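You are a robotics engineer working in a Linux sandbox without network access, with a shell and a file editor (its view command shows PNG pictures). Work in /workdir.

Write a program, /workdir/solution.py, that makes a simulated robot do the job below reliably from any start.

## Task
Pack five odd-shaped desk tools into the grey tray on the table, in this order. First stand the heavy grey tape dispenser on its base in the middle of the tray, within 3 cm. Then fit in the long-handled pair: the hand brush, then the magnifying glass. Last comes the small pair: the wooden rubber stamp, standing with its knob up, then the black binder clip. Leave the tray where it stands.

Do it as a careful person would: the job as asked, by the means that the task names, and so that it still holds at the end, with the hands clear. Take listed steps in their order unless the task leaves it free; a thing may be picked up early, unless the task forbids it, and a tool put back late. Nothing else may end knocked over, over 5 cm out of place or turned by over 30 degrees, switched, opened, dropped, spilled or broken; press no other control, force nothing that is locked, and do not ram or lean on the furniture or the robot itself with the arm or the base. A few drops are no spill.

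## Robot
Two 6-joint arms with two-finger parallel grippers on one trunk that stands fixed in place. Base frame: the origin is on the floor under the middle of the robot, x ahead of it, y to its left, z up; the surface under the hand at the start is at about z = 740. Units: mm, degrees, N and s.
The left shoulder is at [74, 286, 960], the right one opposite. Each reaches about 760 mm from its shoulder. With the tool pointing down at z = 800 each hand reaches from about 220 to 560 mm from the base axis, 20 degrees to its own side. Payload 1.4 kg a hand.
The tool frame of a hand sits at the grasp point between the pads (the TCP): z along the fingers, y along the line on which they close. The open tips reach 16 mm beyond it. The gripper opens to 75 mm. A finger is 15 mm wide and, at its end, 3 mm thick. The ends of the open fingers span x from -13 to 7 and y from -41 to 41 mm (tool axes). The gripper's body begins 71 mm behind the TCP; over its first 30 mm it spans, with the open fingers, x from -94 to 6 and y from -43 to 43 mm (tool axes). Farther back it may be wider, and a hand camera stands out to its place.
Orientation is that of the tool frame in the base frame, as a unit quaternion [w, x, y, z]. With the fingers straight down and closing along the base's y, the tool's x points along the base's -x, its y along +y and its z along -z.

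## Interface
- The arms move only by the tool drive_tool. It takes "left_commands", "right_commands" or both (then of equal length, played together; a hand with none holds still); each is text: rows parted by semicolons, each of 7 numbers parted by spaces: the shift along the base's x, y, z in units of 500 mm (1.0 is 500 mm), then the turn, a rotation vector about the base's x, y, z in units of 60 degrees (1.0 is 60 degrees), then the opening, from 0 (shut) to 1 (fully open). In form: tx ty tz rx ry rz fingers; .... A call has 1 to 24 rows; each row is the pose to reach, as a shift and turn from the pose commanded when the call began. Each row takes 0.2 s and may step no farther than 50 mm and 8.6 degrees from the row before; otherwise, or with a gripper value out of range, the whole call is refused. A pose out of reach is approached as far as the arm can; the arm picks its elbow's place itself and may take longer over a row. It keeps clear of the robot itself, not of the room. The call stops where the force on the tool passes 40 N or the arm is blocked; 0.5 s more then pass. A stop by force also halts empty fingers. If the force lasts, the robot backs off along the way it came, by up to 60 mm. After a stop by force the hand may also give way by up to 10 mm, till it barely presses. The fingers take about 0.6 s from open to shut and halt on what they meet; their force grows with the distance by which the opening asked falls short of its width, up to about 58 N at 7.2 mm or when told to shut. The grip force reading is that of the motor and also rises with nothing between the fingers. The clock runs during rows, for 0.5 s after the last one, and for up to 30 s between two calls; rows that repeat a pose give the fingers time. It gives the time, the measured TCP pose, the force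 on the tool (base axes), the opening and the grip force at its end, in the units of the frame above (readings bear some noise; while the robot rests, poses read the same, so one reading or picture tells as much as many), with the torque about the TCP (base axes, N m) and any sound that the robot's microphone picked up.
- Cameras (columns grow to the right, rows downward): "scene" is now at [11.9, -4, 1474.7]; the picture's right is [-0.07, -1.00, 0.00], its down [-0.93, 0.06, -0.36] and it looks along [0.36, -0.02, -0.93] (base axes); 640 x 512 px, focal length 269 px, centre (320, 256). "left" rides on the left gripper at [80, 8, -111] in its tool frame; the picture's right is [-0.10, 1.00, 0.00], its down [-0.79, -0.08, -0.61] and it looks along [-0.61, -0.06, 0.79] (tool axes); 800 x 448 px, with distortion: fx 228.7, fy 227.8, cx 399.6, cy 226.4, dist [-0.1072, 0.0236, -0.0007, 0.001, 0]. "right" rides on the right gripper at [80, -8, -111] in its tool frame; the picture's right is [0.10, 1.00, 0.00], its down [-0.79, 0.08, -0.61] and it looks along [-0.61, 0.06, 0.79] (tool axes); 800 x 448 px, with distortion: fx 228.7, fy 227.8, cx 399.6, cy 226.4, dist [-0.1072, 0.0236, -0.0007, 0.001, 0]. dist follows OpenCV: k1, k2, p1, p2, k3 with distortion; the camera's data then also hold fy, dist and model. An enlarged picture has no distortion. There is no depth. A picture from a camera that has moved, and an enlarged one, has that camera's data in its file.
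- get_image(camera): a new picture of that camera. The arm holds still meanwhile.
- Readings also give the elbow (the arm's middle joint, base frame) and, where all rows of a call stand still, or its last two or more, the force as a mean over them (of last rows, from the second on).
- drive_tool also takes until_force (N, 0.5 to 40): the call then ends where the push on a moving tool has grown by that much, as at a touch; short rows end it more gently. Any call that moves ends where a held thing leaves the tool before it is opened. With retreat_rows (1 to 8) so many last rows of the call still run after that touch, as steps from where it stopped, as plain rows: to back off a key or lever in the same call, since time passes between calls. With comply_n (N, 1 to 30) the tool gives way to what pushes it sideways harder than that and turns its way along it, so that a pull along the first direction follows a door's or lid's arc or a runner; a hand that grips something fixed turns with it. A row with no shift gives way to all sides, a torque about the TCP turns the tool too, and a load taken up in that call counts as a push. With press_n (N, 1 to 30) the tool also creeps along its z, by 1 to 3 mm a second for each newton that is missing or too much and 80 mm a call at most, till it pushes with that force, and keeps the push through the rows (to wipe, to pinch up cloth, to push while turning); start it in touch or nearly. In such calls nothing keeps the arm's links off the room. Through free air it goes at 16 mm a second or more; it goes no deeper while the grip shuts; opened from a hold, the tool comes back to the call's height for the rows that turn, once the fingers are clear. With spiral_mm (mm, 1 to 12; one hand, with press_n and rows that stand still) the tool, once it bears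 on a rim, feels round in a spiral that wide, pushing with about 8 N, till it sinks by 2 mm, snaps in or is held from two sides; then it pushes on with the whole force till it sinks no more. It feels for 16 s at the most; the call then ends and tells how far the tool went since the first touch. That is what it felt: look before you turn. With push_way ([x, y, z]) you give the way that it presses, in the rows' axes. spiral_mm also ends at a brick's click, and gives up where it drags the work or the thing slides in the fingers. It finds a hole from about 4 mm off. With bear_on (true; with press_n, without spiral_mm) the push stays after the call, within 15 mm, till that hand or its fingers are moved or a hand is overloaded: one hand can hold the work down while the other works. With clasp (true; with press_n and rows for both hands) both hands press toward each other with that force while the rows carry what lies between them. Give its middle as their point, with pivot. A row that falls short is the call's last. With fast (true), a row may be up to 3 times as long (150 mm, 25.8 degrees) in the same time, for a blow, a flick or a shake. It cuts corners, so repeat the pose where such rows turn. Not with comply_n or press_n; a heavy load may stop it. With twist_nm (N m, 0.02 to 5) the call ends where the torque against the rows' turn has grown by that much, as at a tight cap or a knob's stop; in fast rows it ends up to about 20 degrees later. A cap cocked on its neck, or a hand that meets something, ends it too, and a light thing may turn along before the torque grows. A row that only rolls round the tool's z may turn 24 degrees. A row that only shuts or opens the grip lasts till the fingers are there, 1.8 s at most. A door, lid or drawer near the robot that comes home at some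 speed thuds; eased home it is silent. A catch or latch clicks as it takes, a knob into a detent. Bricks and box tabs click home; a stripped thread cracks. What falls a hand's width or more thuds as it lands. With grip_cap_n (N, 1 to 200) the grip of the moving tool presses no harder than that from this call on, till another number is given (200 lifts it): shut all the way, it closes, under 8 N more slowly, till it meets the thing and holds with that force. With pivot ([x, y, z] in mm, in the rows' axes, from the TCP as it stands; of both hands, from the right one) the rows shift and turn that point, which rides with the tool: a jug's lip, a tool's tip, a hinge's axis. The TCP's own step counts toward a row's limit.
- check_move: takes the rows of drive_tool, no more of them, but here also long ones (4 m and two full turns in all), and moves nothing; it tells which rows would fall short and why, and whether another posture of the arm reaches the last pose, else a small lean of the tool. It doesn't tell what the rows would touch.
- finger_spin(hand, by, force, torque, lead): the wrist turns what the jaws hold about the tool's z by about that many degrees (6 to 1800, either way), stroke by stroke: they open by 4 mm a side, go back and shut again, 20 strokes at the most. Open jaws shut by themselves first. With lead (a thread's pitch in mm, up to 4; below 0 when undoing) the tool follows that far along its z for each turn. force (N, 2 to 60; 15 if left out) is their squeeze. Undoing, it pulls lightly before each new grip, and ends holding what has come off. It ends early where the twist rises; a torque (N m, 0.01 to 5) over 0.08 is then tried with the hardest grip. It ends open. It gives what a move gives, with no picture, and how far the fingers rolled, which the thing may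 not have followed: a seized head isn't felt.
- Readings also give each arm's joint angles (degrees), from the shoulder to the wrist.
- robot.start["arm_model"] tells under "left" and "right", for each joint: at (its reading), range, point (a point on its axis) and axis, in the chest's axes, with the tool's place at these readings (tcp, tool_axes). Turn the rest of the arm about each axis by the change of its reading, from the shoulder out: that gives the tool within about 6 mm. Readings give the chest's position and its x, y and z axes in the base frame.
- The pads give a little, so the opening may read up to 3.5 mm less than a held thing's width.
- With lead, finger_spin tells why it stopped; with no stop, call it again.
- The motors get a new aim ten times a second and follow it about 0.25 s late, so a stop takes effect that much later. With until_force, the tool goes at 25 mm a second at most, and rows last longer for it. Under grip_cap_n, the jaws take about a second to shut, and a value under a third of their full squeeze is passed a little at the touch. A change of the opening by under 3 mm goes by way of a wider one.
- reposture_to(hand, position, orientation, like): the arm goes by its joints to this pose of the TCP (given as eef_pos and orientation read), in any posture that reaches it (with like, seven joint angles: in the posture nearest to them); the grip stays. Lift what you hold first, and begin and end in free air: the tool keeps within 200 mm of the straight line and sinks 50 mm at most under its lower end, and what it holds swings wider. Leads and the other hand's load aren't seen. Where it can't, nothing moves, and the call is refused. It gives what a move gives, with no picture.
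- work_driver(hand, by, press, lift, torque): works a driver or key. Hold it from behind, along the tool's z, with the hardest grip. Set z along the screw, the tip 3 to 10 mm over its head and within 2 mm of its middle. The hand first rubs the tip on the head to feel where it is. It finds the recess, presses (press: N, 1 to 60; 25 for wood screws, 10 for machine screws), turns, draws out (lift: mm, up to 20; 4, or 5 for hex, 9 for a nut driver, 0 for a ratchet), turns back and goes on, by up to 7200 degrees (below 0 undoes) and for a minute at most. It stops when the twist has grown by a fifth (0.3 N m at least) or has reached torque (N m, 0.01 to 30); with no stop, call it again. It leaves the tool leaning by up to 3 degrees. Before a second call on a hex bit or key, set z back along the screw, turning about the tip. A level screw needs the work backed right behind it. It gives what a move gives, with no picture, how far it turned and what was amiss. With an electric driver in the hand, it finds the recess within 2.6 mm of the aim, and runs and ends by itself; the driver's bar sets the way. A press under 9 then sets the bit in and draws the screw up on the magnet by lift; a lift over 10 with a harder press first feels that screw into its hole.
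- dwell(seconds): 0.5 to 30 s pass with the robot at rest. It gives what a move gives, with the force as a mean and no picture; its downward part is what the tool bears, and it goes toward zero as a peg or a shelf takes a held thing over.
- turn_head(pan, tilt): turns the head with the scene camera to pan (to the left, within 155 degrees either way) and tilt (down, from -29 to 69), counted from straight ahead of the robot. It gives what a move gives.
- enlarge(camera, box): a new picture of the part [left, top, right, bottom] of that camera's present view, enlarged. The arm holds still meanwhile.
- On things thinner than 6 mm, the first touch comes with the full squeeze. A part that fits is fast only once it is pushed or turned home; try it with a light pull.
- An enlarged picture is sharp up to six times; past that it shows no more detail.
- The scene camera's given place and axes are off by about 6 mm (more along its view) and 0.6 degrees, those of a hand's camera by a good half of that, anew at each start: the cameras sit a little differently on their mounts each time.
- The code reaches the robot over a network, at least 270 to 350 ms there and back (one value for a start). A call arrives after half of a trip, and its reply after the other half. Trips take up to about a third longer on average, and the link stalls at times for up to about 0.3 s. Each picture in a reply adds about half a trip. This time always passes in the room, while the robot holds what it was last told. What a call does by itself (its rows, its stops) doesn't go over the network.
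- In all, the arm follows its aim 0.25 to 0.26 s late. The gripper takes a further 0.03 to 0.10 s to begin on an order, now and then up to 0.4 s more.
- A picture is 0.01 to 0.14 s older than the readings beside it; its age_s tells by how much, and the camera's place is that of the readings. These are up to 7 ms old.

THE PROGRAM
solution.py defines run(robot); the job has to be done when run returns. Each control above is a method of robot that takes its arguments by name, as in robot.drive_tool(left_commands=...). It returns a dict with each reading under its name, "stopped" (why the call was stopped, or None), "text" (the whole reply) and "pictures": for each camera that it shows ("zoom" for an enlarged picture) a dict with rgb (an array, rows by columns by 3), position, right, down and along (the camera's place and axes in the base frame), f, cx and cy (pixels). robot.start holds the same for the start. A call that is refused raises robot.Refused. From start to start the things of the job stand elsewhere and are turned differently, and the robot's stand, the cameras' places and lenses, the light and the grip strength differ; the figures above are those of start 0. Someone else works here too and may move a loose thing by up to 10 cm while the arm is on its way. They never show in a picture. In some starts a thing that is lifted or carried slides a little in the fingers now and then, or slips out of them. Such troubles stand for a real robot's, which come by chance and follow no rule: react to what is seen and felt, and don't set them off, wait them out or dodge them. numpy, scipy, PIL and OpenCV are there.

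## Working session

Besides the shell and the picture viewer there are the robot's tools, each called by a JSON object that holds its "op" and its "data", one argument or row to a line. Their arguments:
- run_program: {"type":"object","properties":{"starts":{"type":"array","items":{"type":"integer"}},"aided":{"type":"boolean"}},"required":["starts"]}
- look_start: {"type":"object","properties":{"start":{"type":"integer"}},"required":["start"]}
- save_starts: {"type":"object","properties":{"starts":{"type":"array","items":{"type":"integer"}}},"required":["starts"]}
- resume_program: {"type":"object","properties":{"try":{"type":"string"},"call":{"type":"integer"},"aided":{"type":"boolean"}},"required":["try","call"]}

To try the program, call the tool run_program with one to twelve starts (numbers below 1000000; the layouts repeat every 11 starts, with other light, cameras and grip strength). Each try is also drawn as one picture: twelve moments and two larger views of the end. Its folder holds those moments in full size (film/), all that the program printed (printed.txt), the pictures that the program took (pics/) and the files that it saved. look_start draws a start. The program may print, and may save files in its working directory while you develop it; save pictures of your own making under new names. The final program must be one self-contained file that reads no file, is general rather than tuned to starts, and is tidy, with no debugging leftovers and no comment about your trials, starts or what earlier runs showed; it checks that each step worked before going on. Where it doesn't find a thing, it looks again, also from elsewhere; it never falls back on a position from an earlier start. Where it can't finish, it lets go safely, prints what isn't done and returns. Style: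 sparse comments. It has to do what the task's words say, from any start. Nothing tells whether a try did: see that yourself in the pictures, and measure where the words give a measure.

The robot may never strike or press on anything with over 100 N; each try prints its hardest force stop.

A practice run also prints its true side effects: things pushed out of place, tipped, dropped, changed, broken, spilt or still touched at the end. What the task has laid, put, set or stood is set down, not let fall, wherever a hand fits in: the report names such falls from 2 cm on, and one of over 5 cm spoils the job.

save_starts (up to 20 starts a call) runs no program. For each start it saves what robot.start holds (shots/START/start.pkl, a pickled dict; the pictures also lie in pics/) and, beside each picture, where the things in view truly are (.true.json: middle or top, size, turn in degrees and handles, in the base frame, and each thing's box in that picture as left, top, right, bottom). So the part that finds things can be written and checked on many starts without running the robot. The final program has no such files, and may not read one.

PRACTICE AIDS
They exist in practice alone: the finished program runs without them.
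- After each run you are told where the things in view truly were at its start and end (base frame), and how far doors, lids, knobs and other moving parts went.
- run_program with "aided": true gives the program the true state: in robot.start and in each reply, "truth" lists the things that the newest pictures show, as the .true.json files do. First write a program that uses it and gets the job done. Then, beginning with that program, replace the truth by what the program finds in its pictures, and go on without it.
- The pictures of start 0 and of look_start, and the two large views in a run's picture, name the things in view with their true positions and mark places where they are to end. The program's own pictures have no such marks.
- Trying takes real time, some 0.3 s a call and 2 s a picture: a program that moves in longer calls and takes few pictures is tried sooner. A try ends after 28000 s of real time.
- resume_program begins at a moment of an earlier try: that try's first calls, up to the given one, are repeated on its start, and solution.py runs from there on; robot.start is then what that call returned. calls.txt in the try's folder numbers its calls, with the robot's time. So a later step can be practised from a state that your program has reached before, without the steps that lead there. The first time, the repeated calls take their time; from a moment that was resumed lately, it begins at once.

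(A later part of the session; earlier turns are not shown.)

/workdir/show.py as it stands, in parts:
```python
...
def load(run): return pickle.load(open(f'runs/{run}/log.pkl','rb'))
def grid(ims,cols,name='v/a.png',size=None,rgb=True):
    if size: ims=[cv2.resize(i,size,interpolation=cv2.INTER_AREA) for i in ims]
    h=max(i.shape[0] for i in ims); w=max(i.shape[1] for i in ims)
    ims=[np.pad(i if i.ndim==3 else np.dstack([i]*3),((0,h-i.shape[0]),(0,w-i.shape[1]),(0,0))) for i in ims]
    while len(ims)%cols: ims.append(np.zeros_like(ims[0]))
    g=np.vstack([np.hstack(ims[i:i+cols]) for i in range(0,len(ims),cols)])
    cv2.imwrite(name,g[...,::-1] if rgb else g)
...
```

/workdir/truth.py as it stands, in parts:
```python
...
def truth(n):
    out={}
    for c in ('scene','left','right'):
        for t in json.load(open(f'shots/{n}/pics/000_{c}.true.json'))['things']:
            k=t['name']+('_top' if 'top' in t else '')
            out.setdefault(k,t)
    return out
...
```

```bash
cd /workdir && cat src/30_view.py && cat models_dev.py && cat par.json
```

```text
# ---------------------------------------------------------------- pictures

class View:
    """A pinhole picture; pose holds the camera's right, down and forward axes and its place."""

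    def __init__(self, rgb, pose, f, cx, cy):
        self.rgb, self.pose, self.f = rgb, pose, f
        self.centre = np.array([cx, cy]) - 0.5
        self.size = np.array(rgb.shape[1::-1])
        self.cache = {}

    @classmethod
    def of(cls, picture):
        pose = np.eye(4)
        axes = np.stack([picture[k] for k in ("right", "down", "along")], 1)
        pose[:3, :3] = Rotation.from_matrix(axes).as_matrix()
        pose[:3, 3] = picture["position"]
        return cls(picture["rgb"], pose, picture["f"], picture["cx"], picture["cy"])

    @property
    def eye(self):
        return self.pose[:3, 3]

    def project(self, points):
        local = (points - self.eye) @ self.pose[:3, :3]
        depth = np.maximum(local[..., 2], 1.0)
        return self.f * local[..., :2] / depth[..., None] + self.centre, depth

    def holds(self, pixels, border=3):
        return ((pixels >= border) & (pixels < self.size - border)).all(-1)

    def colours(self, blur):
        """Log brightness, yellowness and redness."""
        r, g, b = np.log(cv2.GaussianBlur(self.rgb.astype(np.float32), (0, 0), blur) + 12).transpose(2, 0, 1)
        return np.dstack([(r + g + b) / 3, (r + g) / 2 - b, r - g])

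    def gradients(self):
        """Structure tensor as (energy, cos 2a part, sin 2a part), in units of the grain's energy."""
        if "gradients" not in self.cache:
            image = self.colours(1.0) * np.float32([1, 0.6, 0.4])
            gx, gy = (cv2.Sobel(image, cv2.CV_32F, *d, scale=1 / 8) for d in ((1, 0), (0, 1)))
            xx, yy, xy = ((p * q).sum(2) for p, q in ((gx, gx), (gy, gy), (gx, gy)))
            tensor = cv2.GaussianBlur(np.dstack([xx + yy, xx - yy, 2 * xy]), (0, 0), 0.7)
            self.cache["gradients"] = tensor / (3 * np.percentile(tensor[::3, ::3, 0], 40) + 0.004 ** 2)
        return self.cache["gradients"]

    def nearness(self, tolerance):
        """For each of BINS directions, how near an edge of that direction is, less the local average."""
        if tolerance not in self.cache:
            energy, cos, sin = self.gradients().transpose(2, 0, 1)
            angle = np.arctan2(sin, cos) / 2
            height = np.minimum(np.sqrt(np.hypot(cos, sin)) * 100, 30000)
            thin = cv2.Canny(*((height * f(angle)).astype(np.int16) for f in (np.cos, np.sin)), 100, 170, L2gradient=True)
            thin = (thin > 0) & (np.hypot(cos, sin) > 0.6 * energy)
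            maps = []
            for k in range(BINS):
                edges = thin & (np.cos(2 * (angle - k * np.pi / BINS)) > np.cos(1.7 * np.pi / BINS))
                distance = cv2.distanceTransform((~edges).astype(np.uint8), cv2.DIST_L2, 3)
                near = np.exp(-0.5 * np.minimum(distance / tolerance, 6) ** 2)
                near -= 0.7 * cv2.blur(near, (int(10 * tolerance) | 1,) * 2)
                near[[0, -1]], near[:, [0, -1]] = 0, 0
                maps.append(near)
            self.cache[tolerance] = np.array(maps)
        return self.cache[tolerance]


class Body:
    """A shape at a pose."""

    def __init__(self, shape, pose):
        self.shape, self.pose = shape, pose

    def moved(self, motion):
        return Body(self.shape, motion @ self.pose)

    @property
    def middle(self):
        return apply(self.pose, self.shape.middle)

    def hides(self, eye, points):
        back = inv(self.pose)
        eye, points = apply(back, eye), apply(back, points)
        with np.errstate(divide="ignore", invalid="ignore"):
            near, far = np.sort([(c - eye) / (points - eye) for c in (self.shape.low, self.shape.high)], 0)
        hidden = near.max(1) < np.minimum(far.min(1), 1)
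        if hidden.any():
            hidden[hidden] = self.shape.hides(eye, points[hidden])
        return hidden


class Outline:
    """The edge points of some bodies that a view should show."""

    def __init__(self, view, bodies, others=()):
        rows = []
        for n, body in enumerate(bodies):
            shape = body.shape
            seen, rim = shape.outline(apply(inv(body.pose), view.eye))
            point = apply(body.pose, shape.edge[seen])
            keep = view.holds(view.project(point)[0])
            for other in [*bodies, *others]:
                if other is not body and keep.any():
                    keep[keep] = ~other.hides(view.eye, point[keep])
            trust = np.where(rim, 1, 0.5) * TRUST[shape.edge_stuff[seen]]
            rows.append(np.c_[point, shape.step[seen] @ body.pose[:3, :3].T, trust, np.full(len(seen), n), seen][keep])
        rows = np.vstack(rows)
        self.view, self.point, self.body = view, rows[:, :3], rows[:, 7].astype(int)
        self.index = rows[:, 8].astype(int)  # DEV
        self.pixel, depth = view.project(self.point)
        along = view.project(self.point + rows[:, 3:6])[0] - self.pixel
        self.normal = unit(along) @ np.array([[0, 1], [-1, 0]])
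        self.bin = np.round(np.arctan2(*self.normal.T[::-1]) * BINS / np.pi).astype(int) % BINS
        self.scale = view.f / depth
        self.weight = rows[:, 6] * np.linalg.norm(along, axis=1) / self.scale

    def slopes(self):
        """For each point, the world vector whose product with a shift is the move across the edge."""
        view = self.view
        inward = -(self.normal * (self.pixel - view.centre)).sum(1) / view.f
        return np.c_[self.normal, inward] @ view.pose[:3, :3].T

    def matches(self, reach):
        """Offsets in mm and strengths of the picture's edges across each point."""
        steps = np.linspace(-reach, reach, 2 * int(np.clip(reach * np.median(self.scale), 5, 24)) + 1)
        at = (self.pixel[:, None] + (self.normal * self.scale[:, None])[:, None] * steps[:, None]).astype(np.float32)
        energy, cos, sin = cv2.remap(self.view.gradients(), at[..., 0], at[..., 1], cv2.INTER_LINEAR).transpose(2, 0, 1)
        nx, ny = self.normal.T[..., None]
        across = cos * (nx * nx - ny * ny) + sin * 2 * nx * ny
        height = np.sqrt(np.maximum(energy + across, 0))
        left, mid, right = height[:, :-2], height[:, 1:-1], height[:, 2:]
        peak = (mid > left) & (mid >= right)
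        offset = steps[1:-1] + (steps[1] - steps[0]) * peak * (right - left) / (2 * (2 * mid - left - right) + 1e-9)
        aligned = np.clip(across / (energy + 1e-9), 0, 1) ** 4
        return offset, peak * (aligned * np.sqrt(energy) / (np.sqrt(energy) + 2))[:, 1:-1]

    def support(self):
        """Per point, how well an edge of the picture runs through it (0 to 1)."""
        if not len(self.point):
            return np.zeros(0)
        offset, strength = self.matches(4.0)
        tolerance = np.hypot(1.0, 0.7 / self.scale)[:, None]
        return (strength * np.exp(-0.5 * (offset / tolerance) ** 2)).max(1)


TRUST = np.array([1.0, 1.0, 1.0, 1.5, 0.4, 0.5, 0.0])
BINS = 10


def thinned(weight, count):
    """About count indices, spread in proportion to weight."""
    total = np.cumsum(weight)
    return np.searchsorted(total, (np.arange(count) + 0.5) / count * total[-1])


def support(views, bodies, others=()):
    """The share of the bodies' outline that the pictures bear out, and the outline's length."""
    lines = [Outline(view, bodies, others) for view in views]
    length = sum(line.weight.sum() for line in lines)
    return sum(line.weight @ line.support() for line in lines) / max(length, 1.0), length


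def refine(views, bodies, pivot, sigma, others=(), widths=(5, 2.5, 1.2), start=None):
    """The rigid motion (shift, turn about pivot; spread sigma) that lays bodies on the pictures' edges."""
    state = np.zeros(6) if start is None else np.array(start, float)
    prior = np.diag(1 / np.square(np.maximum(sigma, 1e-3)))
    info = prior
    for width in widths:
        moved = [b.moved(about(pivot, state[:3], state[3:])) for b in bodies]
        terms = []
        for view in views:
            line = Outline(view, moved, others)
            if len(line.point) > 5:
                slope = line.slopes()
                jacobian = np.c_[slope, np.radians(np.cross(line.point - pivot - state[:3], slope))]
                terms.append((jacobian, line.weight, *line.matches(2.5 * width + 1)))
        change = np.zeros(6)
        for spread in np.geomspace(width, width / 2, 6):
            info, pull = prior.copy(), -prior @ state
            for jacobian, weight, offset, strength in terms:
                share = strength ** 2 * np.exp(-0.5 * ((offset - (jacobian @ change)[:, None]) / spread) ** 2)
                share *= (weight / (share.sum(1) + 0.08))[:, None] / (12 * max(spread, 0.8) ** 2)
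                info += (jacobian.T * share.sum(1)) @ jacobian
                pull += jacobian.T @ (share * offset).sum(1)
            change = np.linalg.solve(info, pull)
        state += change
    return state, np.linalg.inv(info)


def align(views, bodies, pivot, sigma, others=(), tries=4):
    """Like refine, but from far off: scatter guesses, then refine the best. Gives (state, spread, support)."""
    sigma, rng = np.maximum(sigma, 1e-3), np.random.default_rng(0)
    lines = [line for line in (Outline(view, bodies, others) for view in views) if len(line.point) > 5]
    if not lines:
        return np.zeros(6), np.diag(sigma ** 2), 0.0
    picks = [thinned(line.weight, 300 // len(lines)) for line in lines]
    guesses = rng.normal(size=(2500, 6)) * sigma * 1.2
    for tolerance, scatter in ((5.0, 0.3), (3.5, 0.15), (2.5, 0)):
        turns = Rotation.from_rotvec(guesses[:, 3:], degrees=True).as_matrix()
        score = -0.004 * np.square(guesses / sigma).sum(1)
        for line, pick in zip(lines, picks):
            points = (line.point[pick] - pivot) @ turns.transpose(0, 2, 1) + pivot + guesses[:, None, :3]
            u, v = np.clip(line.view.project(points)[0] + 0.5, 0, line.view.size - 1).astype(int).transpose(2, 0, 1)
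            near = line.view.nearness(max(2, round(tolerance * np.median(line.scale))))
            score += near[line.bin[pick], v, u].mean(1) / len(lines)
        guesses = guesses[np.argsort(-score)]
        if scatter:
            guesses = np.repeat(guesses[:60], 30, 0) + rng.normal(size=(1800, 6)) * sigma * scatter
    lever = np.r_[np.ones(3), np.full(3, np.radians(np.linalg.norm(lines[0].point - pivot, axis=1).mean()))]
    results = []
    for _ in range(tries):
        state, spread = refine(views, bodies, pivot, sigma, others, (3, 1.8, 1.2), guesses[0])
        moved = [b.moved(about(pivot, state[:3], state[3:])) for b in bodies]
        results.append((state, spread, support(views, moved, others)[0]))
        guesses = guesses[np.linalg.norm((guesses - guesses[0]) * lever, axis=1) > 8]
        if not len(guesses):
            break
    return max(results, key=lambda r: r[2] - 0.001 * np.square(r[0] / sigma).sum())
import json,os
exec(open('src/10_geom.py').read()); exec(open('src/30_view.py').read())
class PP(dict):
    def __call__(s,k,v): return s.setdefault(k,float(v))
def tray(p):
    L,W,H,t=p('L',170.5),p('W',126),p('H',63.5),2.2
    d=np.array([p('dx',4),p('dy',3)])
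    z0,z1,pitch,sw,sx=p('z0',18),p('z1',50.5),p('pitch',24),p('sw',6),p('sx',-126)
    o0,o1,lip=p('o0',96),p('o1',96),p('lip',12)
    side=[box(-L,L,W-t,W,0,z0),box(-L,L,W-t,W,z1,H)]
    ends=[-L]+[sx+i*pitch+s*sw for i in range(12) for s in (-1,1)]+[L]
    side+=[box(a,b,W-t,W,z0,z1) for a,b in zip(ends[::2],ends[1::2])]
    r=box(-L,-L+t,o1,W-t,lip,H); r[:,0,1]=o0
    side.append(r)
    parts=side+[mirrored(s) for s in side]+[box(L-t,L,t-W,W-t,0,H),box(-L,t-L,t-W,W-t,0,lip),box(t-L,L-t,t-W,W-t,0,3)]
    out=[]
    for r in parts:
        r=r.copy(); r[...,:2]*=1-d*(1-r[...,2:]/H)/np.array([L,W]); out.append((GREY,r))
    return out
def dispenser(p):
    W,t=p('W',29),p('t',9)
    xs=[p('x0',-75),-71,-62,-54,-45,-33,0,20,36,58,70,p('x1',75)]
    zs=[40,53,52,41,32,29,33,43,49,39,27,14]
    wall=bar([(x,W-t,W,p('b0',14) if i==0 else 0,p(f'z{i}',z)) for i,(x,z) in enumerate(zip(xs,zs))],1.5)
    cx,cz,R,w=p('cx',29),p('cz',40),p('R',32),p('w',9.5)
    hub=turned([(w,p('hr',16)),(p('hw',23),p('hr',16))],1,(cx,0,cz))
    tx,tz=p('tx',-64),p('tz',54); ang=np.arctan2(cz-tz,cx-tx)+np.arcsin(R/np.hypot(cx-tx,cz-tz))
    ux,uz=cx-R*np.sin(ang),cz+R*np.cos(ang)
    return [(GREY,wall),(GREY,mirrored(wall)),(GREY,box(p('px0',-73),p('px1',-59),t-W,W-t,0,p('pz',52))),(GREY,box(p('px1',-59),p('fx',73),t-W,W-t,0,p('fz',12))),
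        (TAPE,turned([(-w,R),(w,R)],1,(cx,0,cz),sides=28)),(DARK,hub),(DARK,mirrored(hub)),
        (TAPE,bar([(tx,-w,w,tz-.2,tz),(ux,-w,w,uz-.2,uz)]))]
def brush(p):
    hb,ht,w=p('hb',45),p('ht',58),p('hw',16)
    head=bar([(p('hx0',-20),-w,w,hb,ht),(105,-w,w,hb,ht),(p('hx2',140),-p('hw2',12.5),p('hw2',12.5),hb,ht)],2.5)
    grip=bar([(p(f'gx{i}',x) if i in (0,5) else x,-p(f'gw{i}',w),p(f'gw{i}',w),b,p(f'gt{i}',t)) for i,(x,w,b,t) in enumerate([(-141,3.5,65,71),(-132,9.5,p('gb1',61),74),(-100,10,p('gb2',56),74),(-60,10.5,p('gb3',53),70),(-18,10.5,52,67),(6,10,52,65)])],3.5)
    x0,x1,w0,w1=p('bx0',-12),p('bx1',133),p('bw0',24),p('bw1',11)
    hair=box(x0,x1,-w0,w0,0,hb); top=hair[...,2]>1
    hair[...,1][top]*=w1/w0
    return [(GREY,head),(GREY,grip),(HAIR,hair)]
def magnifier(p):
    R,z0,z1=p('R',41),p('z0',3),p('z1',13); r=R-4
    cx=p('cx',53)
    ring=turned([(z0,r),(z0,R),(z1,R),(z1,r),(z0,r)],2,(cx,0,0),sides=32)
    lens=turned([(z0+1,r+1),(z1-2,r+1)],2,(cx,0,0),sides=16)
    prof=[(p('x0',-95),3),(-92,p('r1',8)),(-85,p('r2',11.5)),(-70,p('r3',12.2)),(-50,p('r4',11.7)),(-25,p('r5',9)),(-5,p('r6',8)),(14,p('r7',8.5))]
    return [(DARK,ring),(BULK,lens),(DARK,turned(prof,0,(0,0,p('hz',8.5)),.75,16))]
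def stamp(p):
    L,W,H,z0=p('L',31),p('W',16),p('H',20),2.5
    R,cz=p('R',16),p('cz',62)
    b=2
    block=bar([(-L,b-W,W-b,z0,H-b),(b-L,-W,W,z0,H),(L-b,-W,W,z0,H),(L,b-W,W-b,z0,H-b)],b)
    prof=[(H,p('n0',10.5)),(27,p('n1',9)),(36,p('n2',6.5)),(44,p('n3',7.5))]+[(cz-R*p('e',1)*np.cos(a),R*np.sin(a)) for a in np.radians([40,60,80,100,120,140,158,173])]
    return [(WOOD,block),(WOOD,turned(prof,2,(0,0,0)))]
def clip(p):
    W=p('W',16)
    ring=[(p('y0',-23.5),p('z0',15.5)),(p('y1',-25),1),(-10,0),(p('y2',-4.5),5.5),(p('y4',-8.5),p('z4',14))]
    body=np.array([[(x,y,z) for y,z in ring] for x in (-W,W)])
    path=np.array([(12.5,-4.5,6),(5.3,0.5,0),(6.3,21,0),(3.5,25,3)])
    path[:,2]=np.interp(path[:,1],path[[0,3],1],path[[0,3],2]); path=np.vstack([path,mirrored(path,0)[::-1]])
    side=np.cross(unit(np.gradient(path,axis=0)),UP)
    wire=path[:,None]+1.0*np.stack([side,0*side+UP,-side,0*side-UP],1)
    return [(DARK,body),(WIRE,wire)]
BUILD={'letter tray':tray,'tape dispenser':dispenser,'hand brush':brush,'magnifying glass':magnifier,'rubber stamp':stamp,'binder clip':clip}
SP={'letter tray':5,'binder clip':2,'rubber stamp':2.5}
PAR={k:PP() for k in BUILD}
if os.path.exists('par.json'):
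    for k,v in json.load(open('par.json')).items(): PAR.setdefault(k,PP()).update(v)
def shapes(): return {k:Shape(f(PAR[k]),SP.get(k,3)) for k,f in BUILD.items()}
def truepose(t):
    return frame([*t['centre'][:2],t['foot_top_z'][0]],[0,0,t['yaw']+(90 if t['name']=='letter tray' else 0)])
def draw(view,bodies,others=(),s=1):
    from show import bright
    im=cv2.resize(bright(view.rgb),None,fx=s,fy=s,interpolation=cv2.INTER_CUBIC)
    o=Outline(view,bodies,others); q=o.support()
    for (u,v),k in zip((o.pixel+.5)*s-.5,q): cv2.circle(im,(int(u*16),int(v*16)),16,(int(255*(1-min(1,k*1.6))),int(255*min(1,k*1.6)),0),-1,cv2.LINE_AA,4)
    return im
def finger(p):
    st=[(16,-7,4,0,2.5),(6,-17,5,0.3,5.5),(-14,-34,5,2,12),(-34,-54,5,5,20),(-49,-75,5,7,27),(-57,-95,5,9,31)]
    rings=[]
    for i,(z,x0,x1,y0,y1) in enumerate(st):
        yb=y0
        if i==0: z=p('z0',z)
        if i<5: x0,y1,y0,yb=p(f'a{i}',x0),p(f'o{i}',y1),p(f'i{i}',y0),p(f'j{i}',y0*.5)
        x1=p('x1',5) if i else p('x0',4)
        rings.append([(x0,yb,z),(x1,y0,z),(x1,y1,z),(x0,y1,z)])
    return [(DARK,np.array(rings,float)),(BULK,box(-95,7,0,33,-72,-56))]
BUILD['finger']=finger; SP['finger']=2; PAR.setdefault('finger',PP())
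def bulk(): return Shape([(BULK,box(-94,8,-46,46,-101,-64)),(BULK,box(-76,-12,-32,32,-220,-101))],6)
def quat(q): return Rotation.from_quat([q[1],q[2],q[3],q[0]]).as_matrix()
def toolpose(st,h):
    P=np.eye(4); P[:3,:3]=quat(st[h+'_orientation']); P[:3,3]=st[h+'_eef_pos']; return P
def fingers(S,P,w):
    return [Body(S['finger'],P@frame([0,w/2,0])),Body(S['finger'],P@np.diag([1.,-1,1,1])@frame([0,w/2,0]))]
{"letter tray": {"L": 172.0431077978584, "W": 127.17495560243212, "H": 63.71478271533963, "dx": 4.196764374596773, "dy": 4.080724612785189, "z0": 15.498638665072633, "z1": 49.89274845738818, "pitch": 24.31567552218055, "sw": 6.288589823480203, "sx": -128.13586226011915, "o0": 101.10207942597665, "o1": 97.1752753615553, "lip": 8.117198805033912}, "tape dispenser": {"W": 28.318590415059344, "t": 10.959086355106306, "x0": -73.33879246299804, "x1": 73.75097076951441, "b0": 0.5569564126714137, "z0": 48.12360758818019, "z1": 55.48029689254703, "z2": 55.53605552312836, "z3": 43.39854603120501, "z4": 32.39475439559452, "z5": 30.365491811433245, "z6": 36.09415610127674, "z7": 44.61857005050576, "z8": 49.8470574373039, "z9": 38.90569433599122, "z10": 28.79828179680269, "z11": 16.476173389901373, "cx": 27.031559701760305, "cz": 38.60987943161864, "R": 33.1898447916146, "w": 9.76663014704338, "hr": 16.35889909099024, "hw": 23.122292722949414, "tx": -65.87672222716238, "tz": 56.1479825540251, "px0": -74.46378410087749, "px1": -58.44531018320377, "pz": 52.91916077332112, "fx": 76.7111719733793, "fz": 10.164977981672445}, "hand brush": {"hb": 52.01699299864943, "ht": 60.50766662356637, "hw": 16.172639308723127, "hx0": -20.55817474132623, "hx2": 138.24886924246624, "hw2": 12.479224772425672, "gb1": 59.51942240118875, "gb2": 54.43595744731758, "gb3": 51.43648038087043, "gx0": -140.5396801946487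, "gw0": 4.8191333102461495, "gt0": 69.06581181007105, "gw1": 9.777046198276896, "gt1": 73.76297217838572, "gw2": 10.029471296980406, "gt2": 73.71199027943992, "gw3": 10.48246402453602, "gt3": 70.2760474428575, "gw4": 10.7050032860281, "gt4": 66.30456374904226, "gx5": 5.90931887347869, "gw5": 9.127635524968513, "gt5": 65.80949516715008, "bx0": -11.109291043421205, "bx1": 131.53164430725909, "bw0": 25.280891003046616, "bw1": 10.154438272613007}, "magnifying glass": {"R": 41.48216452809854, "z0": 2.9210852915091485, "z1": 12.021847963437423, "cx": 52.46589290965749, "x0": -94.72552398697142, "r1": 7.986509261271622, "r2": 11.609860715742512, "r3": 12.317692911206485, "r4": 11.790932474787413, "r5": 9.011174233575005, "r6": 7.675298995841916, "r7": 8.78938715160825, "hz": 8.573718974662931}, "rubber stamp": {"L": 30.49570537395431, "W": 14.688143494925662, "H": 16.65198091345683, "R": 15.738350109690705, "cz": 60.11595387584824, "n0": 9.05160313762757, "n1": 8.035628708675473, "n2": 7.474864434862667, "n3": 8.944214712074297, "e": 1.1613571588058442}, "binder clip": {"W": 15.782582083134498, "y0": -23.50303026976041, "z0": 15.271753799166222, "y1": -25.42274297430992, "y2": -4.263817212696814, "y4": -8.300469018980658, "z4": 14.176400702047895}, "finger": {"z0": 21.61799734784415, "a0": -8.196992817336017, "o0": 4.0902187402881705, "i0": 2.4809239255704485, "j0": 2.239778809978607, "x0": 3.679524226557567, "a1": -20.894249493785686, "o1": 7.837960594463875, "i1": 3.238653733055918, "j1": 2.0538669286179174, "x1": 2.2484368755850928, "a2": -39.17800951576156, "o2": 13.247647167394517, "i2": 4.006131387047422, "j2": 3.3915186726488047, "a3": -55.143736498093965, "o3": 22.30166552786949, "i3": 5.058349696402172, "j3": 4.036306861311445, "a4": -75.0, "o4": 28.028033057785336, "i4":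 6.114727575139453, "j4": 3.5}}
```

```bash
cd /workdir && cat baf.py && cat dev_base.py && cat show.py && cat kin.py && cat truth.py && cat solution.py && ls runs
```

```text
from ba import *
G=[g for g in groups() if g['tool'] is not None]
sets={}
for g in G: sets.setdefault((g['id'][0],g['hand']),[]).append(g)
sig=np.array([2.5,2.5,2.5,.25,.25,.25]); ST={k:np.zeros(6) for k in sets}
def views(gs):
    V=[]
    for g in gs[:4]:
        for p in g['pics']:
            v=View.of(p); v.pose=inv(g['tool'])@v.pose; V.append(v)
    return V
k='finger'
for width in (3,2,1.5,1,1,.8,.8):
    S=shapes(); keys=list(PAR[k]); n=len(keys); dV=[]
    for a in keys:
        q=PP(PAR[k]); q[a]+=.01; d=(np.vstack([r.reshape(-1,3) for _,r in BUILD[k](q)])-S[k].corners)/.01
        ia,ib,fr=S[k].source; dV.append(d[ia]*(1-fr[:,None])+d[ib]*fr[:,None])
    dV=np.array(dV); H=np.eye(n)*2; bb=np.zeros(n); back=[]; sup=[]
    for key,gs in sets.items():
        V=views(gs); piv=V[0].eye; B0=fingers(S,np.eye(4),75.0); O=[Body(BK,np.eye(4))]
        st,_=refine(V,B0,piv,sig,O,(width,),ST[key]); ST[key]=st
        B=[b.moved(about(piv,st[:3],st[3:])) for b in B0]
        A=np.zeros((6+n,6+n)); r=np.zeros(6+n)
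        for v in V:
            o=Outline(v,B,O)
            if len(o.point)<6: continue
            sl=o.slopes(); J=np.zeros((len(sl),6+n)); J[:,:3]=sl; J[:,3:6]=np.radians(np.cross(o.point-piv-st[:3],sl))
            for b in (0,1):
                m=o.body==b; J[m,6:]=np.einsum('pnk,nk->np',dV[:,o.index[m]],sl[m]@B[b].pose[:3,:3])
            off,s=o.matches(2.5*width+1); sh=s**2*np.exp(-.5*(off/width)**2); sh*=(o.weight/(sh.sum(1)+.08))[:,None]/12
            A+=(J.T*sh.sum(1))@J; r+=J.T@(sh*off).sum(1); sup.append(o.weight@o.support()/o.weight.sum())
        A[:6,:6]+=np.diag(1/sig**2); r[:6]-=st/sig**2
        C=np.linalg.inv(A[:6,:6]); H+=A[6:,6:]-A[6:,:6]@C@A[:6,6:]; bb+=r[6:]-A[6:,:6]@C@r[:6]
    x=np.linalg.solve(H,bb)
    for a,d in zip(keys,x): PAR[k][a]+=float(np.clip(d,-2,2))
    s=np.array(list(ST.values())); print(width,np.mean(sup).round(3),s.mean(0).round(2),s.std(0).round(2))
print({a:round(v,1) for a,v in PAR[k].items()}); json.dump(PAR,open('par.json','w'))
pickle.dump(ST,open('mount.pkl','wb'))
ims=[draw(v,B+O)[:,100:700] for v in V[:2]]
G=groups(); ST=pickle.load(open('st.pkl','rb')); g=[g for g in G if g['id']==(26,'scene')][0]; st=ST[g['id']]; M=about(g['pivot'],st[:3],st[3:])
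L=load('004_start26'); 
for z in (740,900): ims.append(rect(L[2]['pic'],apply(M,[684,-298,z]),[0,-1,0],[1,0,0],(-210,210),(-160,150),1.45,20))
grid(ims,2)
import numpy as np, pickle, time
from scipy.spatial.transform import Rotation as Rot

def down(yaw, lean=0, roll=0):
    return Rot.from_euler('ZYX', [yaw, -lean, roll], degrees=True).as_matrix() @ np.diag([-1., 1, -1])

def quat(q):
    return Rot.from_quat([q[1], q[2], q[3], q[0]]).as_matrix()

class Bot:
    def __init__(s, robot):
        s.r = robot; s.last = robot.start; s.grip = dict(left=1., right=1.); s.log = []
        s.truth = {}
        s.note(robot.start)
    def note(s, r):
        if 'left_eef_pos' in r: s.last = r
        for t in r.get('truth', []):
            if 'centre' in t: s.truth[t['name']] = t
        return r
    def pose(s, h):
        return np.array(s.last[h+'_eef_pos']), quat(s.last[h+'_orientation'])
    def go(s, h, p=None, R=None, g=None, step=45, hold=0, **kw):
        p0, R0 = s.pose(h)
        d = np.zeros(3) if p is None else np.array(p)-p0
        rv = np.zeros(3) if R is None else np.degrees(Rot.from_matrix(R@R0.T).as_rotvec())
        if g is not None: s.grip[h] = g
        n = int(max(1, np.ceil(np.linalg.norm(d)/step), np.ceil(np.linalg.norm(rv)/8.3)))
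        rows = '; '.join(' '.join(f'{v:.5f}' for v in [*(d*min(i+1,n)/n/500), *(rv*min(i+1,n)/n/60), s.grip[h]]) for i in range(n+hold))
        return s.note(s.r.drive_tool(**{h+'_commands': rows}, **kw))
    def pic(s, cam, box=None, tag=''):
        r = s.r.get_image(camera=cam) if box is None else s.r.enlarge(camera=cam, box=[int(round(b)) for b in box])
        s.note(r)
        p = r['pictures'][cam if box is None else 'zoom']
        s.log.append(dict(cam=cam, tag=tag, box=box, pic=p, truth=r.get('truth'), state={k: v for k, v in s.last.items() if k not in ('pictures', 'truth')}))
        return p
    def save(s):
        pickle.dump(s.log, open('log.pkl', 'wb'))

def proj(p, X):
    d = np.array(X)-p['position']
    z = d@p['along']
    return p['cx']+p['f']*(d@p['right'])/z, p['cy']+p['f']*(d@p['down'])/z
import cv2,numpy as np,pickle
def load(run): return pickle.load(open(f'runs/{run}/log.pkl','rb'))
def grid(ims,cols,name='v/a.png',size=None,rgb=True):
    if size: ims=[cv2.resize(i,size,interpolation=cv2.INTER_AREA) for i in ims]
    h=max(i.shape[0] for i in ims); w=max(i.shape[1] for i in ims)
    ims=[np.pad(i if i.ndim==3 else np.dstack([i]*3),((0,h-i.shape[0]),(0,w-i.shape[1]),(0,0))) for i in ims]
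    while len(ims)%cols: ims.append(np.zeros_like(ims[0]))
    g=np.vstack([np.hstack(ims[i:i+cols]) for i in range(0,len(ims),cols)])
    cv2.imwrite(name,g[...,::-1] if rgb else g)
def bright(im,p=99.0):
    g=np.percentile(im,p); return (np.clip(im/g,0,1)**0.8*255).astype(np.uint8)
def project(p,X):
    d=np.asarray(X,float)-p['position']; z=d@p['along']
    return np.stack([p['cx']+p['f']*(d@p['right'])/z,p['cy']+p.get('fy',p['f'])*(d@p['down'])/z],-1)
def rect(p,o,ax,ay,xr,yr,s=4,step=10,gridon=True):
    xs=np.arange(xr[0],xr[1],1/s); ys=np.arange(yr[1],yr[0],-1/s)
    X=np.array(o,float)+xs[None,:,None]*np.array(ax,float)+ys[:,None,None]*np.array(ay,float)
    uv=project(p,X).astype(np.float32)
    im=bright(cv2.remap(p['rgb'],uv[...,0]-.5,uv[...,1]-.5,cv2.INTER_CUBIC)).copy()
    if gridon:
      for x in range(int(np.ceil(xr[0]/step))*step,xr[1],step):
        for y in range(int(np.ceil(yr[0]/step))*step,yr[1],step):
            u,v=int(round((x-xr[0])*s)),int(round((yr[1]-y)*s))
            cv2.circle(im,(u,v),2 if x%50==0 and y%50==0 else 1,(255,0,0) if x and y else (0,0,255),-1)
        if x%20==0: cv2.putText(im,str(x),(int((x-xr[0])*s)-10,12),0,.4,(255,0,255),1)
      for y in range(int(np.ceil(yr[0]/step))*step,yr[1],step):
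        if y%20==0: cv2.putText(im,str(y),(0,int((yr[1]-y)*s)+4),0,.4,(255,0,255),1)
    return im
def T(l): return {t['name']:t for t in l['truth'] if 'centre' in t}
import numpy as np,pickle
from scipy.spatial.transform import Rotation as Rot
from scipy.optimize import least_squares
s=pickle.load(open('shots/0/start.pkl','rb'))
J=[0,1,3,4,5,6]
def fk(m,q):
    R=np.array(m['tool_axes']).T; p=np.array(m['tcp'],float)
    for k in range(5,-1,-1):
        j=J[k]; a=np.array(m['axis'][j]); a/=np.linalg.norm(a)
        Q=Rot.from_rotvec(a*np.radians(q[k]-m['at'][j])).as_matrix(); c=np.array(m['point'][j])
        p=Q@(p-c)+c; R=Q@R
    return p+[0,0,960],R
def down(yaw): return Rot.from_euler('z',yaw,degrees=True).as_matrix()@np.diag([-1.,1,-1])
def ik(m,p,R):
    rg=np.array(m['range'])[J]; q0=np.array(m['at'])[J]
    def f(q):
        a,B=fk(m,q); return np.r_[a-p,Rot.from_matrix(B@R.T).as_rotvec()*200]
    r=least_squares(f,q0,bounds=(rg[:,0],rg[:,1])); return r.x,np.linalg.norm(r.fun)
if __name__=='__main__':
    m=s['arm_model']['left']
    for z in (750,800,850,900,950,1000):
        for yaw in (0,90):
            out=[]
            for r in range(100,760,40):
                q,e=ik(m,np.array([60+r,300,z]),down(yaw)); out.append(f'{r}:{e:.0f}')
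            print(z,yaw,' '.join(out))
    for r in (200,300,400,500,600): print(r,ik(m,np.array([60+r,300,760]),down(0))[0].round())
    for y in (-60,0,60): print(y,ik(m,np.array([460,300,760]),down(y))[0].round(), ik(s['arm_model']['right'],np.array([460,-300,760]),down(y))[0].round())
import json,pickle,glob
def truth(n):
    out={}
    for c in ('scene','left','right'):
        for t in json.load(open(f'shots/{n}/pics/000_{c}.true.json'))['things']:
            k=t['name']+('_top' if 'top' in t else '')
            out.setdefault(k,t)
    return out
if __name__=='__main__':
  for n in range(20):
    s=pickle.load(open(f'shots/{n}/start.pkl','rb'))
    print('---',n,s['left_eef_pos'],s['right_eef_pos'],s['chest position'],s['head pan, tilt'],s['scene']['position'] if 'scene' in s else s['pictures']['scene']['position'])
    for k,t in truth(n).items():
        if 'size' in t: print('  ',k,t.get('centre',t.get('top')),t['size'],t['yaw'],t.get('tilt'),t.get('handles',''))
import numpy as np, pickle, time
from scipy.spatial.transform import Rotation as Rot

def down(yaw, lean=0, roll=0):
    return Rot.from_euler('ZYX', [yaw, -lean, roll], degrees=True).as_matrix() @ np.diag([-1., 1, -1])

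def quat(q):
    return Rot.from_quat([q[1], q[2], q[3], q[0]]).as_matrix()

class Bot:
    def __init__(s, robot):
        s.r = robot; s.last = robot.start; s.grip = dict(left=1., right=1.); s.log = []
        s.truth = {}
        s.note(robot.start)
    def note(s, r):
        if 'left_eef_pos' in r: s.last = r
        for t in r.get('truth', []):
            if 'centre' in t: s.truth[t['name']] = t
        return r
    def pose(s, h):
        return np.array(s.last[h+'_eef_pos']), quat(s.last[h+'_orientation'])
    def go(s, h, p=None, R=None, g=None, step=45, hold=0, **kw):
        p0, R0 = s.pose(h)
        d = np.zeros(3) if p is None else np.array(p)-p0
        rv = np.zeros(3) if R is None else np.degrees(Rot.from_matrix(R@R0.T).as_rotvec())
        if g is not None: s.grip[h] = g
        n = int(max(1, np.ceil(np.linalg.norm(d)/step), np.ceil(np.linalg.norm(rv)/8.3)))
        rows = '; '.join(' '.join(f'{v:.5f}' for v in [*(d*min(i+1,n)/n/500), *(rv*min(i+1,n)/n/60), s.grip[h]]) for i in range(n+hold))
        return s.note(s.r.drive_tool(**{h+'_commands': rows}, **kw))
    def pic(s, cam, box=None, tag=''):
        r = s.r.get_image(camera=cam) if box is None else s.r.enlarge(camera=cam, box=[int(round(b)) for b in box])
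        s.note(r)
        p = r['pictures'][cam if box is None else 'zoom']
        s.log.append(dict(cam=cam, tag=tag, box=box, pic=p, truth=r.get('truth'), state={k: v for k, v in s.last.items() if k not in ('pictures', 'truth')}))
        return p
    def save(s):
        pickle.dump(s.log, open('log.pkl', 'wb'))

def proj(p, X):
    d = np.array(X)-p['position']
    z = d@p['along']
    return p['cx']+p['f']*(d@p['right'])/z, p['cy']+p['f']*(d@p['down'])/z
def run(robot):
    b = Bot(robot)
    b.go('left', [200, 520, 960], down(0)); b.go('right', [200, -520, 960], down(0))
    b.note(robot.turn_head(pan=0, tilt=55))
    p = b.pic('scene', tag='full')
    b.go('left', [400, 250, 960], down(0))
    P = np.array([480, 60, 1080.])
    ray = P+[-40, 25, 0]-p['position']; ray /= np.linalg.norm(ray)
    z = np.array([.5, -.8, 0]); z -= ray*(z@ray); z /= np.linalg.norm(z)
    for name, x in (('side', np.cross(ray, z)), ('front', ray), ('side2', -np.cross(ray, z))):
        R = np.stack([x, np.cross(z, x), z], 1)
        q = Rot.from_matrix(R).as_quat()
        try:
            r = b.note(robot.reposture_to(hand='left', position=list(P), orientation=[q[3], *q[:3]]))
        except robot.Refused as e:
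            print(name, e); continue
        for g in (1, .3):
            r = b.go('left', g=g, hold=4)
            print(name, r['left_joint angles'], r['left_gripper_width'])
            u, v = proj(p, P-z*50)
            b.pic('scene', [u-80, v-64, u+80, v+64], name)
    b.save()
002_start0
003_start7
004_start22
004_start23
004_start24
004_start25
004_start26
004_start27
004_start28
004_start29
004_start30
004_start31
004_start32
005_start3
```

View /workdir/start0/pics/000_scene.png

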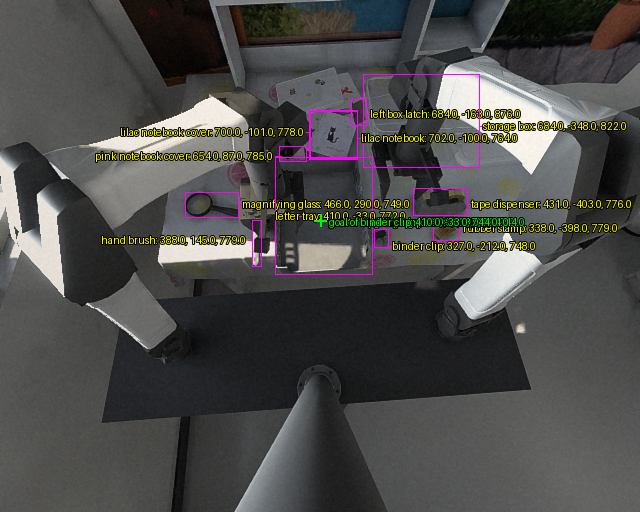

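```bash
cd /workdir && cat ba.py && python - <<'E'
from truth import *
for n in range(11):
    print('---',n)
    for k,t in truth(n).items():
        if 'size' in t and k in('letter tray','tape dispenser','hand brush','magnifying glass','rubber stamp','binder clip','storage box'): print('  ',k,t.get('centre',t.get('top')),t['yaw'],end=';')
    print()
print(json.dumps(truth(0))[:3000])
E
```

```text
from models_dev import *
from show import *
import time,sys,pickle
cv2.setNumThreads(1)
BK=bulk()
def groups():
    G=[]
    for n in range(22,33):
        L=load(f'004_start{n}'); tr={}
        for l in L:
            for k,t in T(l).items(): tr.setdefault(k,t)
        mk=lambda tr:{k:truepose(t) for k,t in tr.items() if k in BUILD}
        G.append(dict(id=(n,'scene'),pics=[l['pic'] for l in L[3:9]],poses=mk(tr),pivot=L[3]['pic']['position'],sigma=np.array([5,5,6,.5,.5,.5]),tool=None))
        for i in range(9,len(L),2):
            l=L[i]; h=l['cam']; P=toolpose(l['state'],h); tr.update(T(l))
            G.append(dict(id=(n,i),pics=[l['pic'],L[i+1]['pic']],poses=mk(tr),pivot=P[:3,3],sigma=np.array([5,5,5,3,3,2]),tool=P,hand=h,state=l['state']))
    return G
def setup(g,S):
    B=[Body(S[k],P) for k,P in g['poses'].items()]
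    O=[] if g['tool'] is None else fingers(S,g['tool'],75)+[Body(BK,g['tool'])]
    return [View.of(p) for p in g['pics']],B,O
if __name__=='__main__':
  G=groups(); ST=pickle.load(open('st.pkl','rb')) if os.path.exists('st.pkl') else {}
  for width in map(float,sys.argv[1:]):
    S=shapes(); t0=time.time()
    if width==0:
        for g in G:
            V,B,O=setup(g,S)
            st,cov,q=align(V[:1] if g['tool'] is not None else V,B,g['pivot'],g['sigma'],O,tries=3)
            ST[g['id']]=st
        print('aligned',time.time()-t0); continue
    keys=[(k,a) for k in BUILD if k!='finger' for a in PAR[k]]; n=len(keys)
    dV={k:[] for k in BUILD}; idx={k:[i for i,q in enumerate(keys) if q[0]==k] for k in BUILD}
    for k,a in keys:
        q=PP(PAR[k]); q[a]+=.01
        d=(np.vstack([r.reshape(-1,3) for _,r in BUILD[k](q)])-S[k].corners)/.01
        ia,ib,fr=S[k].source; dV[k].append(d[ia]*(1-fr[:,None])+d[ib]*fr[:,None])
    dV={k:np.array(v) for k,v in dV.items()}
    data=[]; sup={k:[0,0] for k in BUILD}
    for g in G:
        V,B,O=setup(g,S); st=ST[g['id']]; M=about(g['pivot'],st[:3],st[3:]); B=[b.moved(M) for b in B]; names=list(g['poses'])
        Js,Ws,terms=[],[],[]
        for v in V:
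            o=Outline(v,B,O)
            if len(o.point)<6: continue
            sl=o.slopes(); J=np.zeros((len(sl),6+n),np.float32); J[:,:3]=sl; J[:,3:6]=np.radians(np.cross(o.point-g['pivot']-st[:3],sl))
            q=o.support()
            for b,k in enumerate(names):
                m=o.body==b
                J[np.ix_(m,np.array(idx[k])+6)]=np.einsum('pnk,nk->np',dV[k][:,o.index[m]],sl[m]@B[b].pose[:3,:3])
                sup[k][0]+=o.weight[m]@q[m]; sup[k][1]+=o.weight[m].sum()
            off,s=o.matches(2.5*width+1)
            order=np.argsort(-s,axis=1)[:,:6]
            terms.append((J,o.weight*np.minimum(o.scale,1.5),np.take_along_axis(off,order,1),np.take_along_axis(s,order,1)))
        data.append([np.concatenate(x) for x in zip(*terms)])
    x=np.zeros(n); cs=np.zeros((len(G),6))
    for spread in np.geomspace(width,width/1.6,5):
        H=np.eye(n)*3; b=np.zeros(n); back=[]
        for gi,(g,(J,w,off,s)) in enumerate(zip(G,data)):
            sh=s**2*np.exp(-.5*((off-(J@np.r_[cs[gi],x])[:,None])/spread)**2); sh*=(w/(sh.sum(1)+.08))[:,None]/(12*max(spread,.8)**2)
            A=((J.T*sh.sum(1).astype(np.float32))@J).astype(float); r=J.T@(sh*off).sum(1)
            A[:6,:6]+=np.diag(1/g['sigma']**2); r[:6]-=ST[g['id']]/g['sigma']**2
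            C=np.linalg.inv(A[:6,:6]); H+=A[6:,6:]-A[6:,:6]@C@A[:6,6:]; b+=r[6:]-A[6:,:6]@C@r[:6]; back.append((C,A[:6,6:],r[:6]))
        x=np.linalg.solve(H,b)
        cs=np.array([C@(r-A@x) for C,A,r in back])
    for (k,a),d in zip(keys,x): PAR[k][a]+=float(np.clip(d,-3,3))
    for g,c in zip(G,cs): ST[g['id']]=ST[g['id']]+c
    print(width,{k[:5]:round(float(a/b),3) for k,(a,b) in sup.items() if b},np.abs(x).max().round(2),round(time.time()-t0),flush=True)
  json.dump(PAR,open('par.json','w')); pickle.dump(ST,open('st.pkl','wb'))
  for k in PAR: print(k,{a:round(v,1) for a,v in PAR[k].items()})
--- 0
   tape dispenser [431.0, -403.0, 776.0] -90.0;   hand brush [388.0, 145.0, 779.0] 0.0;   magnifying glass [466.0, 290.0, 749.0] 71.0;   rubber stamp [338.0, -398.0, 779.0] -66.0;   binder clip [327.0, -212.0, 748.0] 108.0;   letter tray [410.0, -33.0, 772.0] -90.0;   storage box [684.0, -348.0, 822.0] -90.0;
--- 1
   tape dispenser [515.0, -421.0, 776.0] -90.0;   hand brush [438.0, 124.0, 779.0] 0.0;   magnifying glass [457.0, 347.0, 749.0] -31.0;   rubber stamp [527.0, -297.0, 779.0] -60.0;   binder clip [462.0, -203.0, 748.0] -143.0;   letter tray [460.0, -33.0, 772.0] -90.0;
--- 2
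   tape dispenser [419.0, -373.0, 776.0] -90.0;   hand brush [338.0, 195.0, 779.0] 0.0;   magnifying glass [342.0, 314.0, 749.0] 156.0;   rubber stamp [338.0, -274.0, 779.0] -144.0;   binder clip [300.0, -180.0, 748.0] -49.0;   letter tray [366.0, 13.0, 772.0] -89.0;   storage box [634.0, -298.0, 822.0] -90.0;
--- 3
   tape dispenser [442.0, -325.0, 776.0] -90.0;   hand brush [388.0, 195.0, 779.0] 0.0;   magnifying glass [406.0, 420.0, 749.0] 19.0;   rubber stamp [324.0, -313.0, 779.0] -130.0;   binder clip [417.0, -166.0, 748.0] -127.0;   letter tray [410.0, 17.0, 772.0] -90.0;
--- 4
   tape dispenser [516.0, -362.0, 776.0] -90.0;   hand brush [388.0, 195.0, 779.0] 0.0;   magnifying glass [466.0, 372.0, 749.0] 153.0;   rubber stamp [348.0, -391.0, 779.0] 38.0;   binder clip [400.0, -166.0, 748.0] 112.0;   letter tray [410.0, 17.0, 772.0] -90.0;
--- 5
   tape dispenser [469.0, -364.0, 776.0] -90.0;   hand brush [339.0, 178.0, 779.0] -1.0;   magnifying glass [368.0, 429.0, 749.0] 3.0;   rubber stamp [311.0, -333.0, 779.0] -154.0;   binder clip [386.0, -212.0, 748.0] -11.0;   letter tray [360.0, 17.0, 772.0] -90.0;
--- 6
   tape dispenser [507.0, -272.0, 776.0] -90.0;   hand brush [389.0, 197.0, 779.0] 9.0;   magnifying glass [561.0, 343.0, 749.0] -163.0;   rubber stamp [356.0, -340.0, 779.0] 36.0;   binder clip [452.0, -154.0, 748.0] 49.0;   letter tray [410.0, 17.0, 772.0] -90.0;
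--- 7
   tape dispenser [506.0, -257.0, 776.0] -90.0;   hand brush [438.0, 145.0, 779.0] 0.0;   magnifying glass [576.0, 317.0, 749.0] 121.0;   rubber stamp [444.0, -385.0, 779.0] 106.0;   binder clip [427.0, -224.0, 748.0] -123.0;   letter tray [460.0, -33.0, 772.0] -90.0;
--- 8
   tape dispenser [441.0, -243.0, 776.0] -90.0;   hand brush [390.0, 197.0, 779.0] -3.0;   magnifying glass [451.0, 363.0, 749.0] 24.0;   rubber stamp [355.0, -185.0, 779.0] 84.0;   binder clip [332.0, -276.0, 748.0] -2.0;   letter tray [410.0, 17.0, 772.0] -90.0;
--- 9
   tape dispenser [460.0, -322.0, 776.0] -90.0;   hand brush [394.0, 122.0, 779.0] -2.0;   magnifying glass [344.0, 319.0, 749.0] -103.0;   rubber stamp [322.0, -360.0, 779.0] -70.0;   binder clip [386.0, -217.0, 748.0] -166.0;   letter tray [410.0, -33.0, 772.0] -90.0;   storage box [684.0, -348.0, 822.0] -90.0;
--- 10
   tape dispenser [552.0, -267.0, 776.0] -90.0;   hand brush [438.0, 145.0, 779.0] 0.0;   magnifying glass [554.0, 304.0, 749.0] 43.0;   rubber stamp [478.0, -255.0, 779.0] -95.0;   binder clip [373.0, -298.0, 748.0] -176.0;   letter tray [460.0, -33.0, 772.0] -90.0;
{"tape dispenser": {"name": "tape dispenser", "centre": [431.0, -403.0, 776.0], "size": [150.0, 58.0, 72.0], "yaw": -90.0, "tilt": 0, "foot_top_z": [740.0, 812.0], "box": [413, 188, 467, 215]}, "letter tray_top": {"name": "letter tray", "top": [410.0, -33.0, 744.0], "size": [240.0, 330.0], "yaw": -90.0}, "hand brush": {"name": "hand brush", "centre": [388.0, 145.0, 779.0], "size": [284.0, 36.0, 78.0], "yaw": 0.0, "tilt": 0, "foot_top_z": [740.0, 818.0], "handles": [[303.0, 145.0, 803.0]], "box": [252, 220, 261, 266]}, "magnifying glass": {"name": "magnifying glass", "centre": [466.0, 290.0, 749.0], "size": [190.0, 83.0, 18.0], "yaw": 71.0, "tilt": 0,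 "foot_top_z": [740.0, 758.0], "handles": [[451.0, 245.0, 749.0]], "box": [185, 192, 238, 217]}, "rubber stamp": {"name": "rubber stamp", "centre": [338.0, -398.0, 779.0], "size": [62.0, 32.0, 78.0], "yaw": -66.0, "tilt": 0, "foot_top_z": [740.0, 818.0], "handles": [[338.0, -398.0, 801.0]], "box": [433, 217, 459, 240]}, "binder clip": {"name": "binder clip", "centre": [327.0, -212.0, 748.0], "size": [32.0, 53.0, 17.0], "yaw": 108.0, "tilt": 0, "foot_top_z": [740.0, 757.0], "box": [374, 229, 388, 247]}, "letter tray": {"name": "letter tray", "centre": [410.0, -33.0, 772.0], "size": [255.0, 345.0, 65.0], "yaw": -90.0, "tilt": 0, "foot_top_z": [740.0, 805.0], "box": [275, 157, 372, 274]}, "left box latch": {"name": "left box latch", "centre": [684.0, -163.0, 876.0], "handles": [[684.0, -158.0, 867.0]], "moves": "turns", "axis": [-1.0, 0.0, 0.0], "pivot": [684.0, -179.0, 884.0], "now": 120.0, "shut_open": [0.0, 120.0], "box": [351, 99, 366, 125]}, "storage box": {"name": "storage box", "centre": [684.0, -348.0, 822.0], "size": [345.0, 236.0, 165.0], "yaw": -90.0, "tilt": 0, "foot_top_z": [740.0, 905.0], "box": [363, 74, 479, 167]}, "lilac notebook cover": {"name": "lilac notebook cover", "centre": [700.0, -101.0, 778.0], "handles": [[679.0, -157.0, 773.0]], "moves": "turns", "axis": [-0.93, 0.36, -0.08], "pivot": [722.0, -45.0, 783.0], "now": -0.0, "shut_open": [0.0, 185.0], "box": [310, 111, 357, 158]}, "pink notebook cover": {"name": "pink notebook cover", "centre": [654.0, 87.0, 785.0], "handles": [[713.0, 91.0, 792.0]], "moves": "turns", "axis": [0.08, -0.99, -0.12], "pivot": [593.0, 83.0, 777.0], "now": -0.0, "shut_open": [0.0, 185.0], "box": [279, 146, 306, 161]}, "pink notebook": {"name": "pink notebook", "centre": [654.0, 89.0, 771.0], "size": [124.0, 170.0, 26.0], "yaw":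 4.0, "tilt": 10, "foot_top_z": [740.0, 801.0]}, "lilac notebook": {"name": "lilac notebook", "centre": [702.0, -100.0, 764.0], "size": [124.0, 170.0, 26.0], "yaw": -111.0, "tilt": 7, "foot_top_z": [740.0, 789.0], "box": [309, 110, 357, 159]}}
```

```bash
cd /workdir && python - <<'E'
from show import *
ims=[]
for r in (26,27):
    L=load(f'004_start{r}')
    print([(l['tag'],l['box']) for l in L[:10]])
    ims+=[L[1]['pic']['rgb'],L[2]['pic']['rgb']]
grid(ims,2)
E
```

```text
[('full', None), ('tile', [110, 170, 323, 340]), ('tile', [320, 170, 533, 340]), ('tape dispenser', [np.float64(387.72085892214756), np.float64(189.40396116292342), np.float64(493.72085892214756), np.float64(274.40396116292345)]), ('hand brush', [np.float64(196.80694626101177), np.float64(226.67805785725523), np.float64(302.8069462610118), np.float64(311.6780578572552)]), ('magnifying glass', [np.float64(143.1388261133426), np.float64(208.08719981318623), np.float64(249.1388261133426), np.float64(293.0871998131862)]), ('rubber stamp', [np.float64(411.9500968336207), np.float64(240.05343372833073), np.float64(517.9500968336207), np.float64(325.05343372833073)]), ('binder clip', [np.float64(324.692954514046), np.float64(228.03165325773608), np.float64(430.692954514046), np.float64(313.0316532577361)]), ('tray', [np.float64(234.1664187387101), np.float64(203.96007930732287), np.float64(394.1664187387101), np.float64(331.96007930732287)]), ('hand hand brush', [0, 0, 800, 448])]
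[('full', None), ('tile', [110, 170, 323, 340]), ('tile', [320, 170, 533, 340]), ('tape dispenser', [np.float64(392.3429094680091), np.float64(202.22732826050662), np.float64(498.3429094680091), np.float64(287.2273282605066)]), ('hand brush', [np.float64(200.6396383691893), np.float64(242.59078344250548), np.float64(306.6396383691893), np.float64(327.5907834425055)]), ('magnifying glass', [np.float64(114.8642415435601), np.float64(237.41337261260196), np.float64(220.8642415435601), np.float64(322.41337261260196)]), ('rubber stamp', [np.float64(394.0096310374594), np.float64(252.60290144998146), np.float64(500.0096310374594), np.float64(337.60290144998146)]), ('binder clip', [np.float64(341.5879909646809), np.float64(232.08252338479167), np.float64(447.5879909646809), np.float64(317.08252338479167)]), ('tray', [np.float64(233.96272284898293), np.float64(219.6592299072944), np.float64(393.96272284898293), np.float64(347.6592299072944)]), ('hand hand brush', [0, 0, 800, 448])]
```

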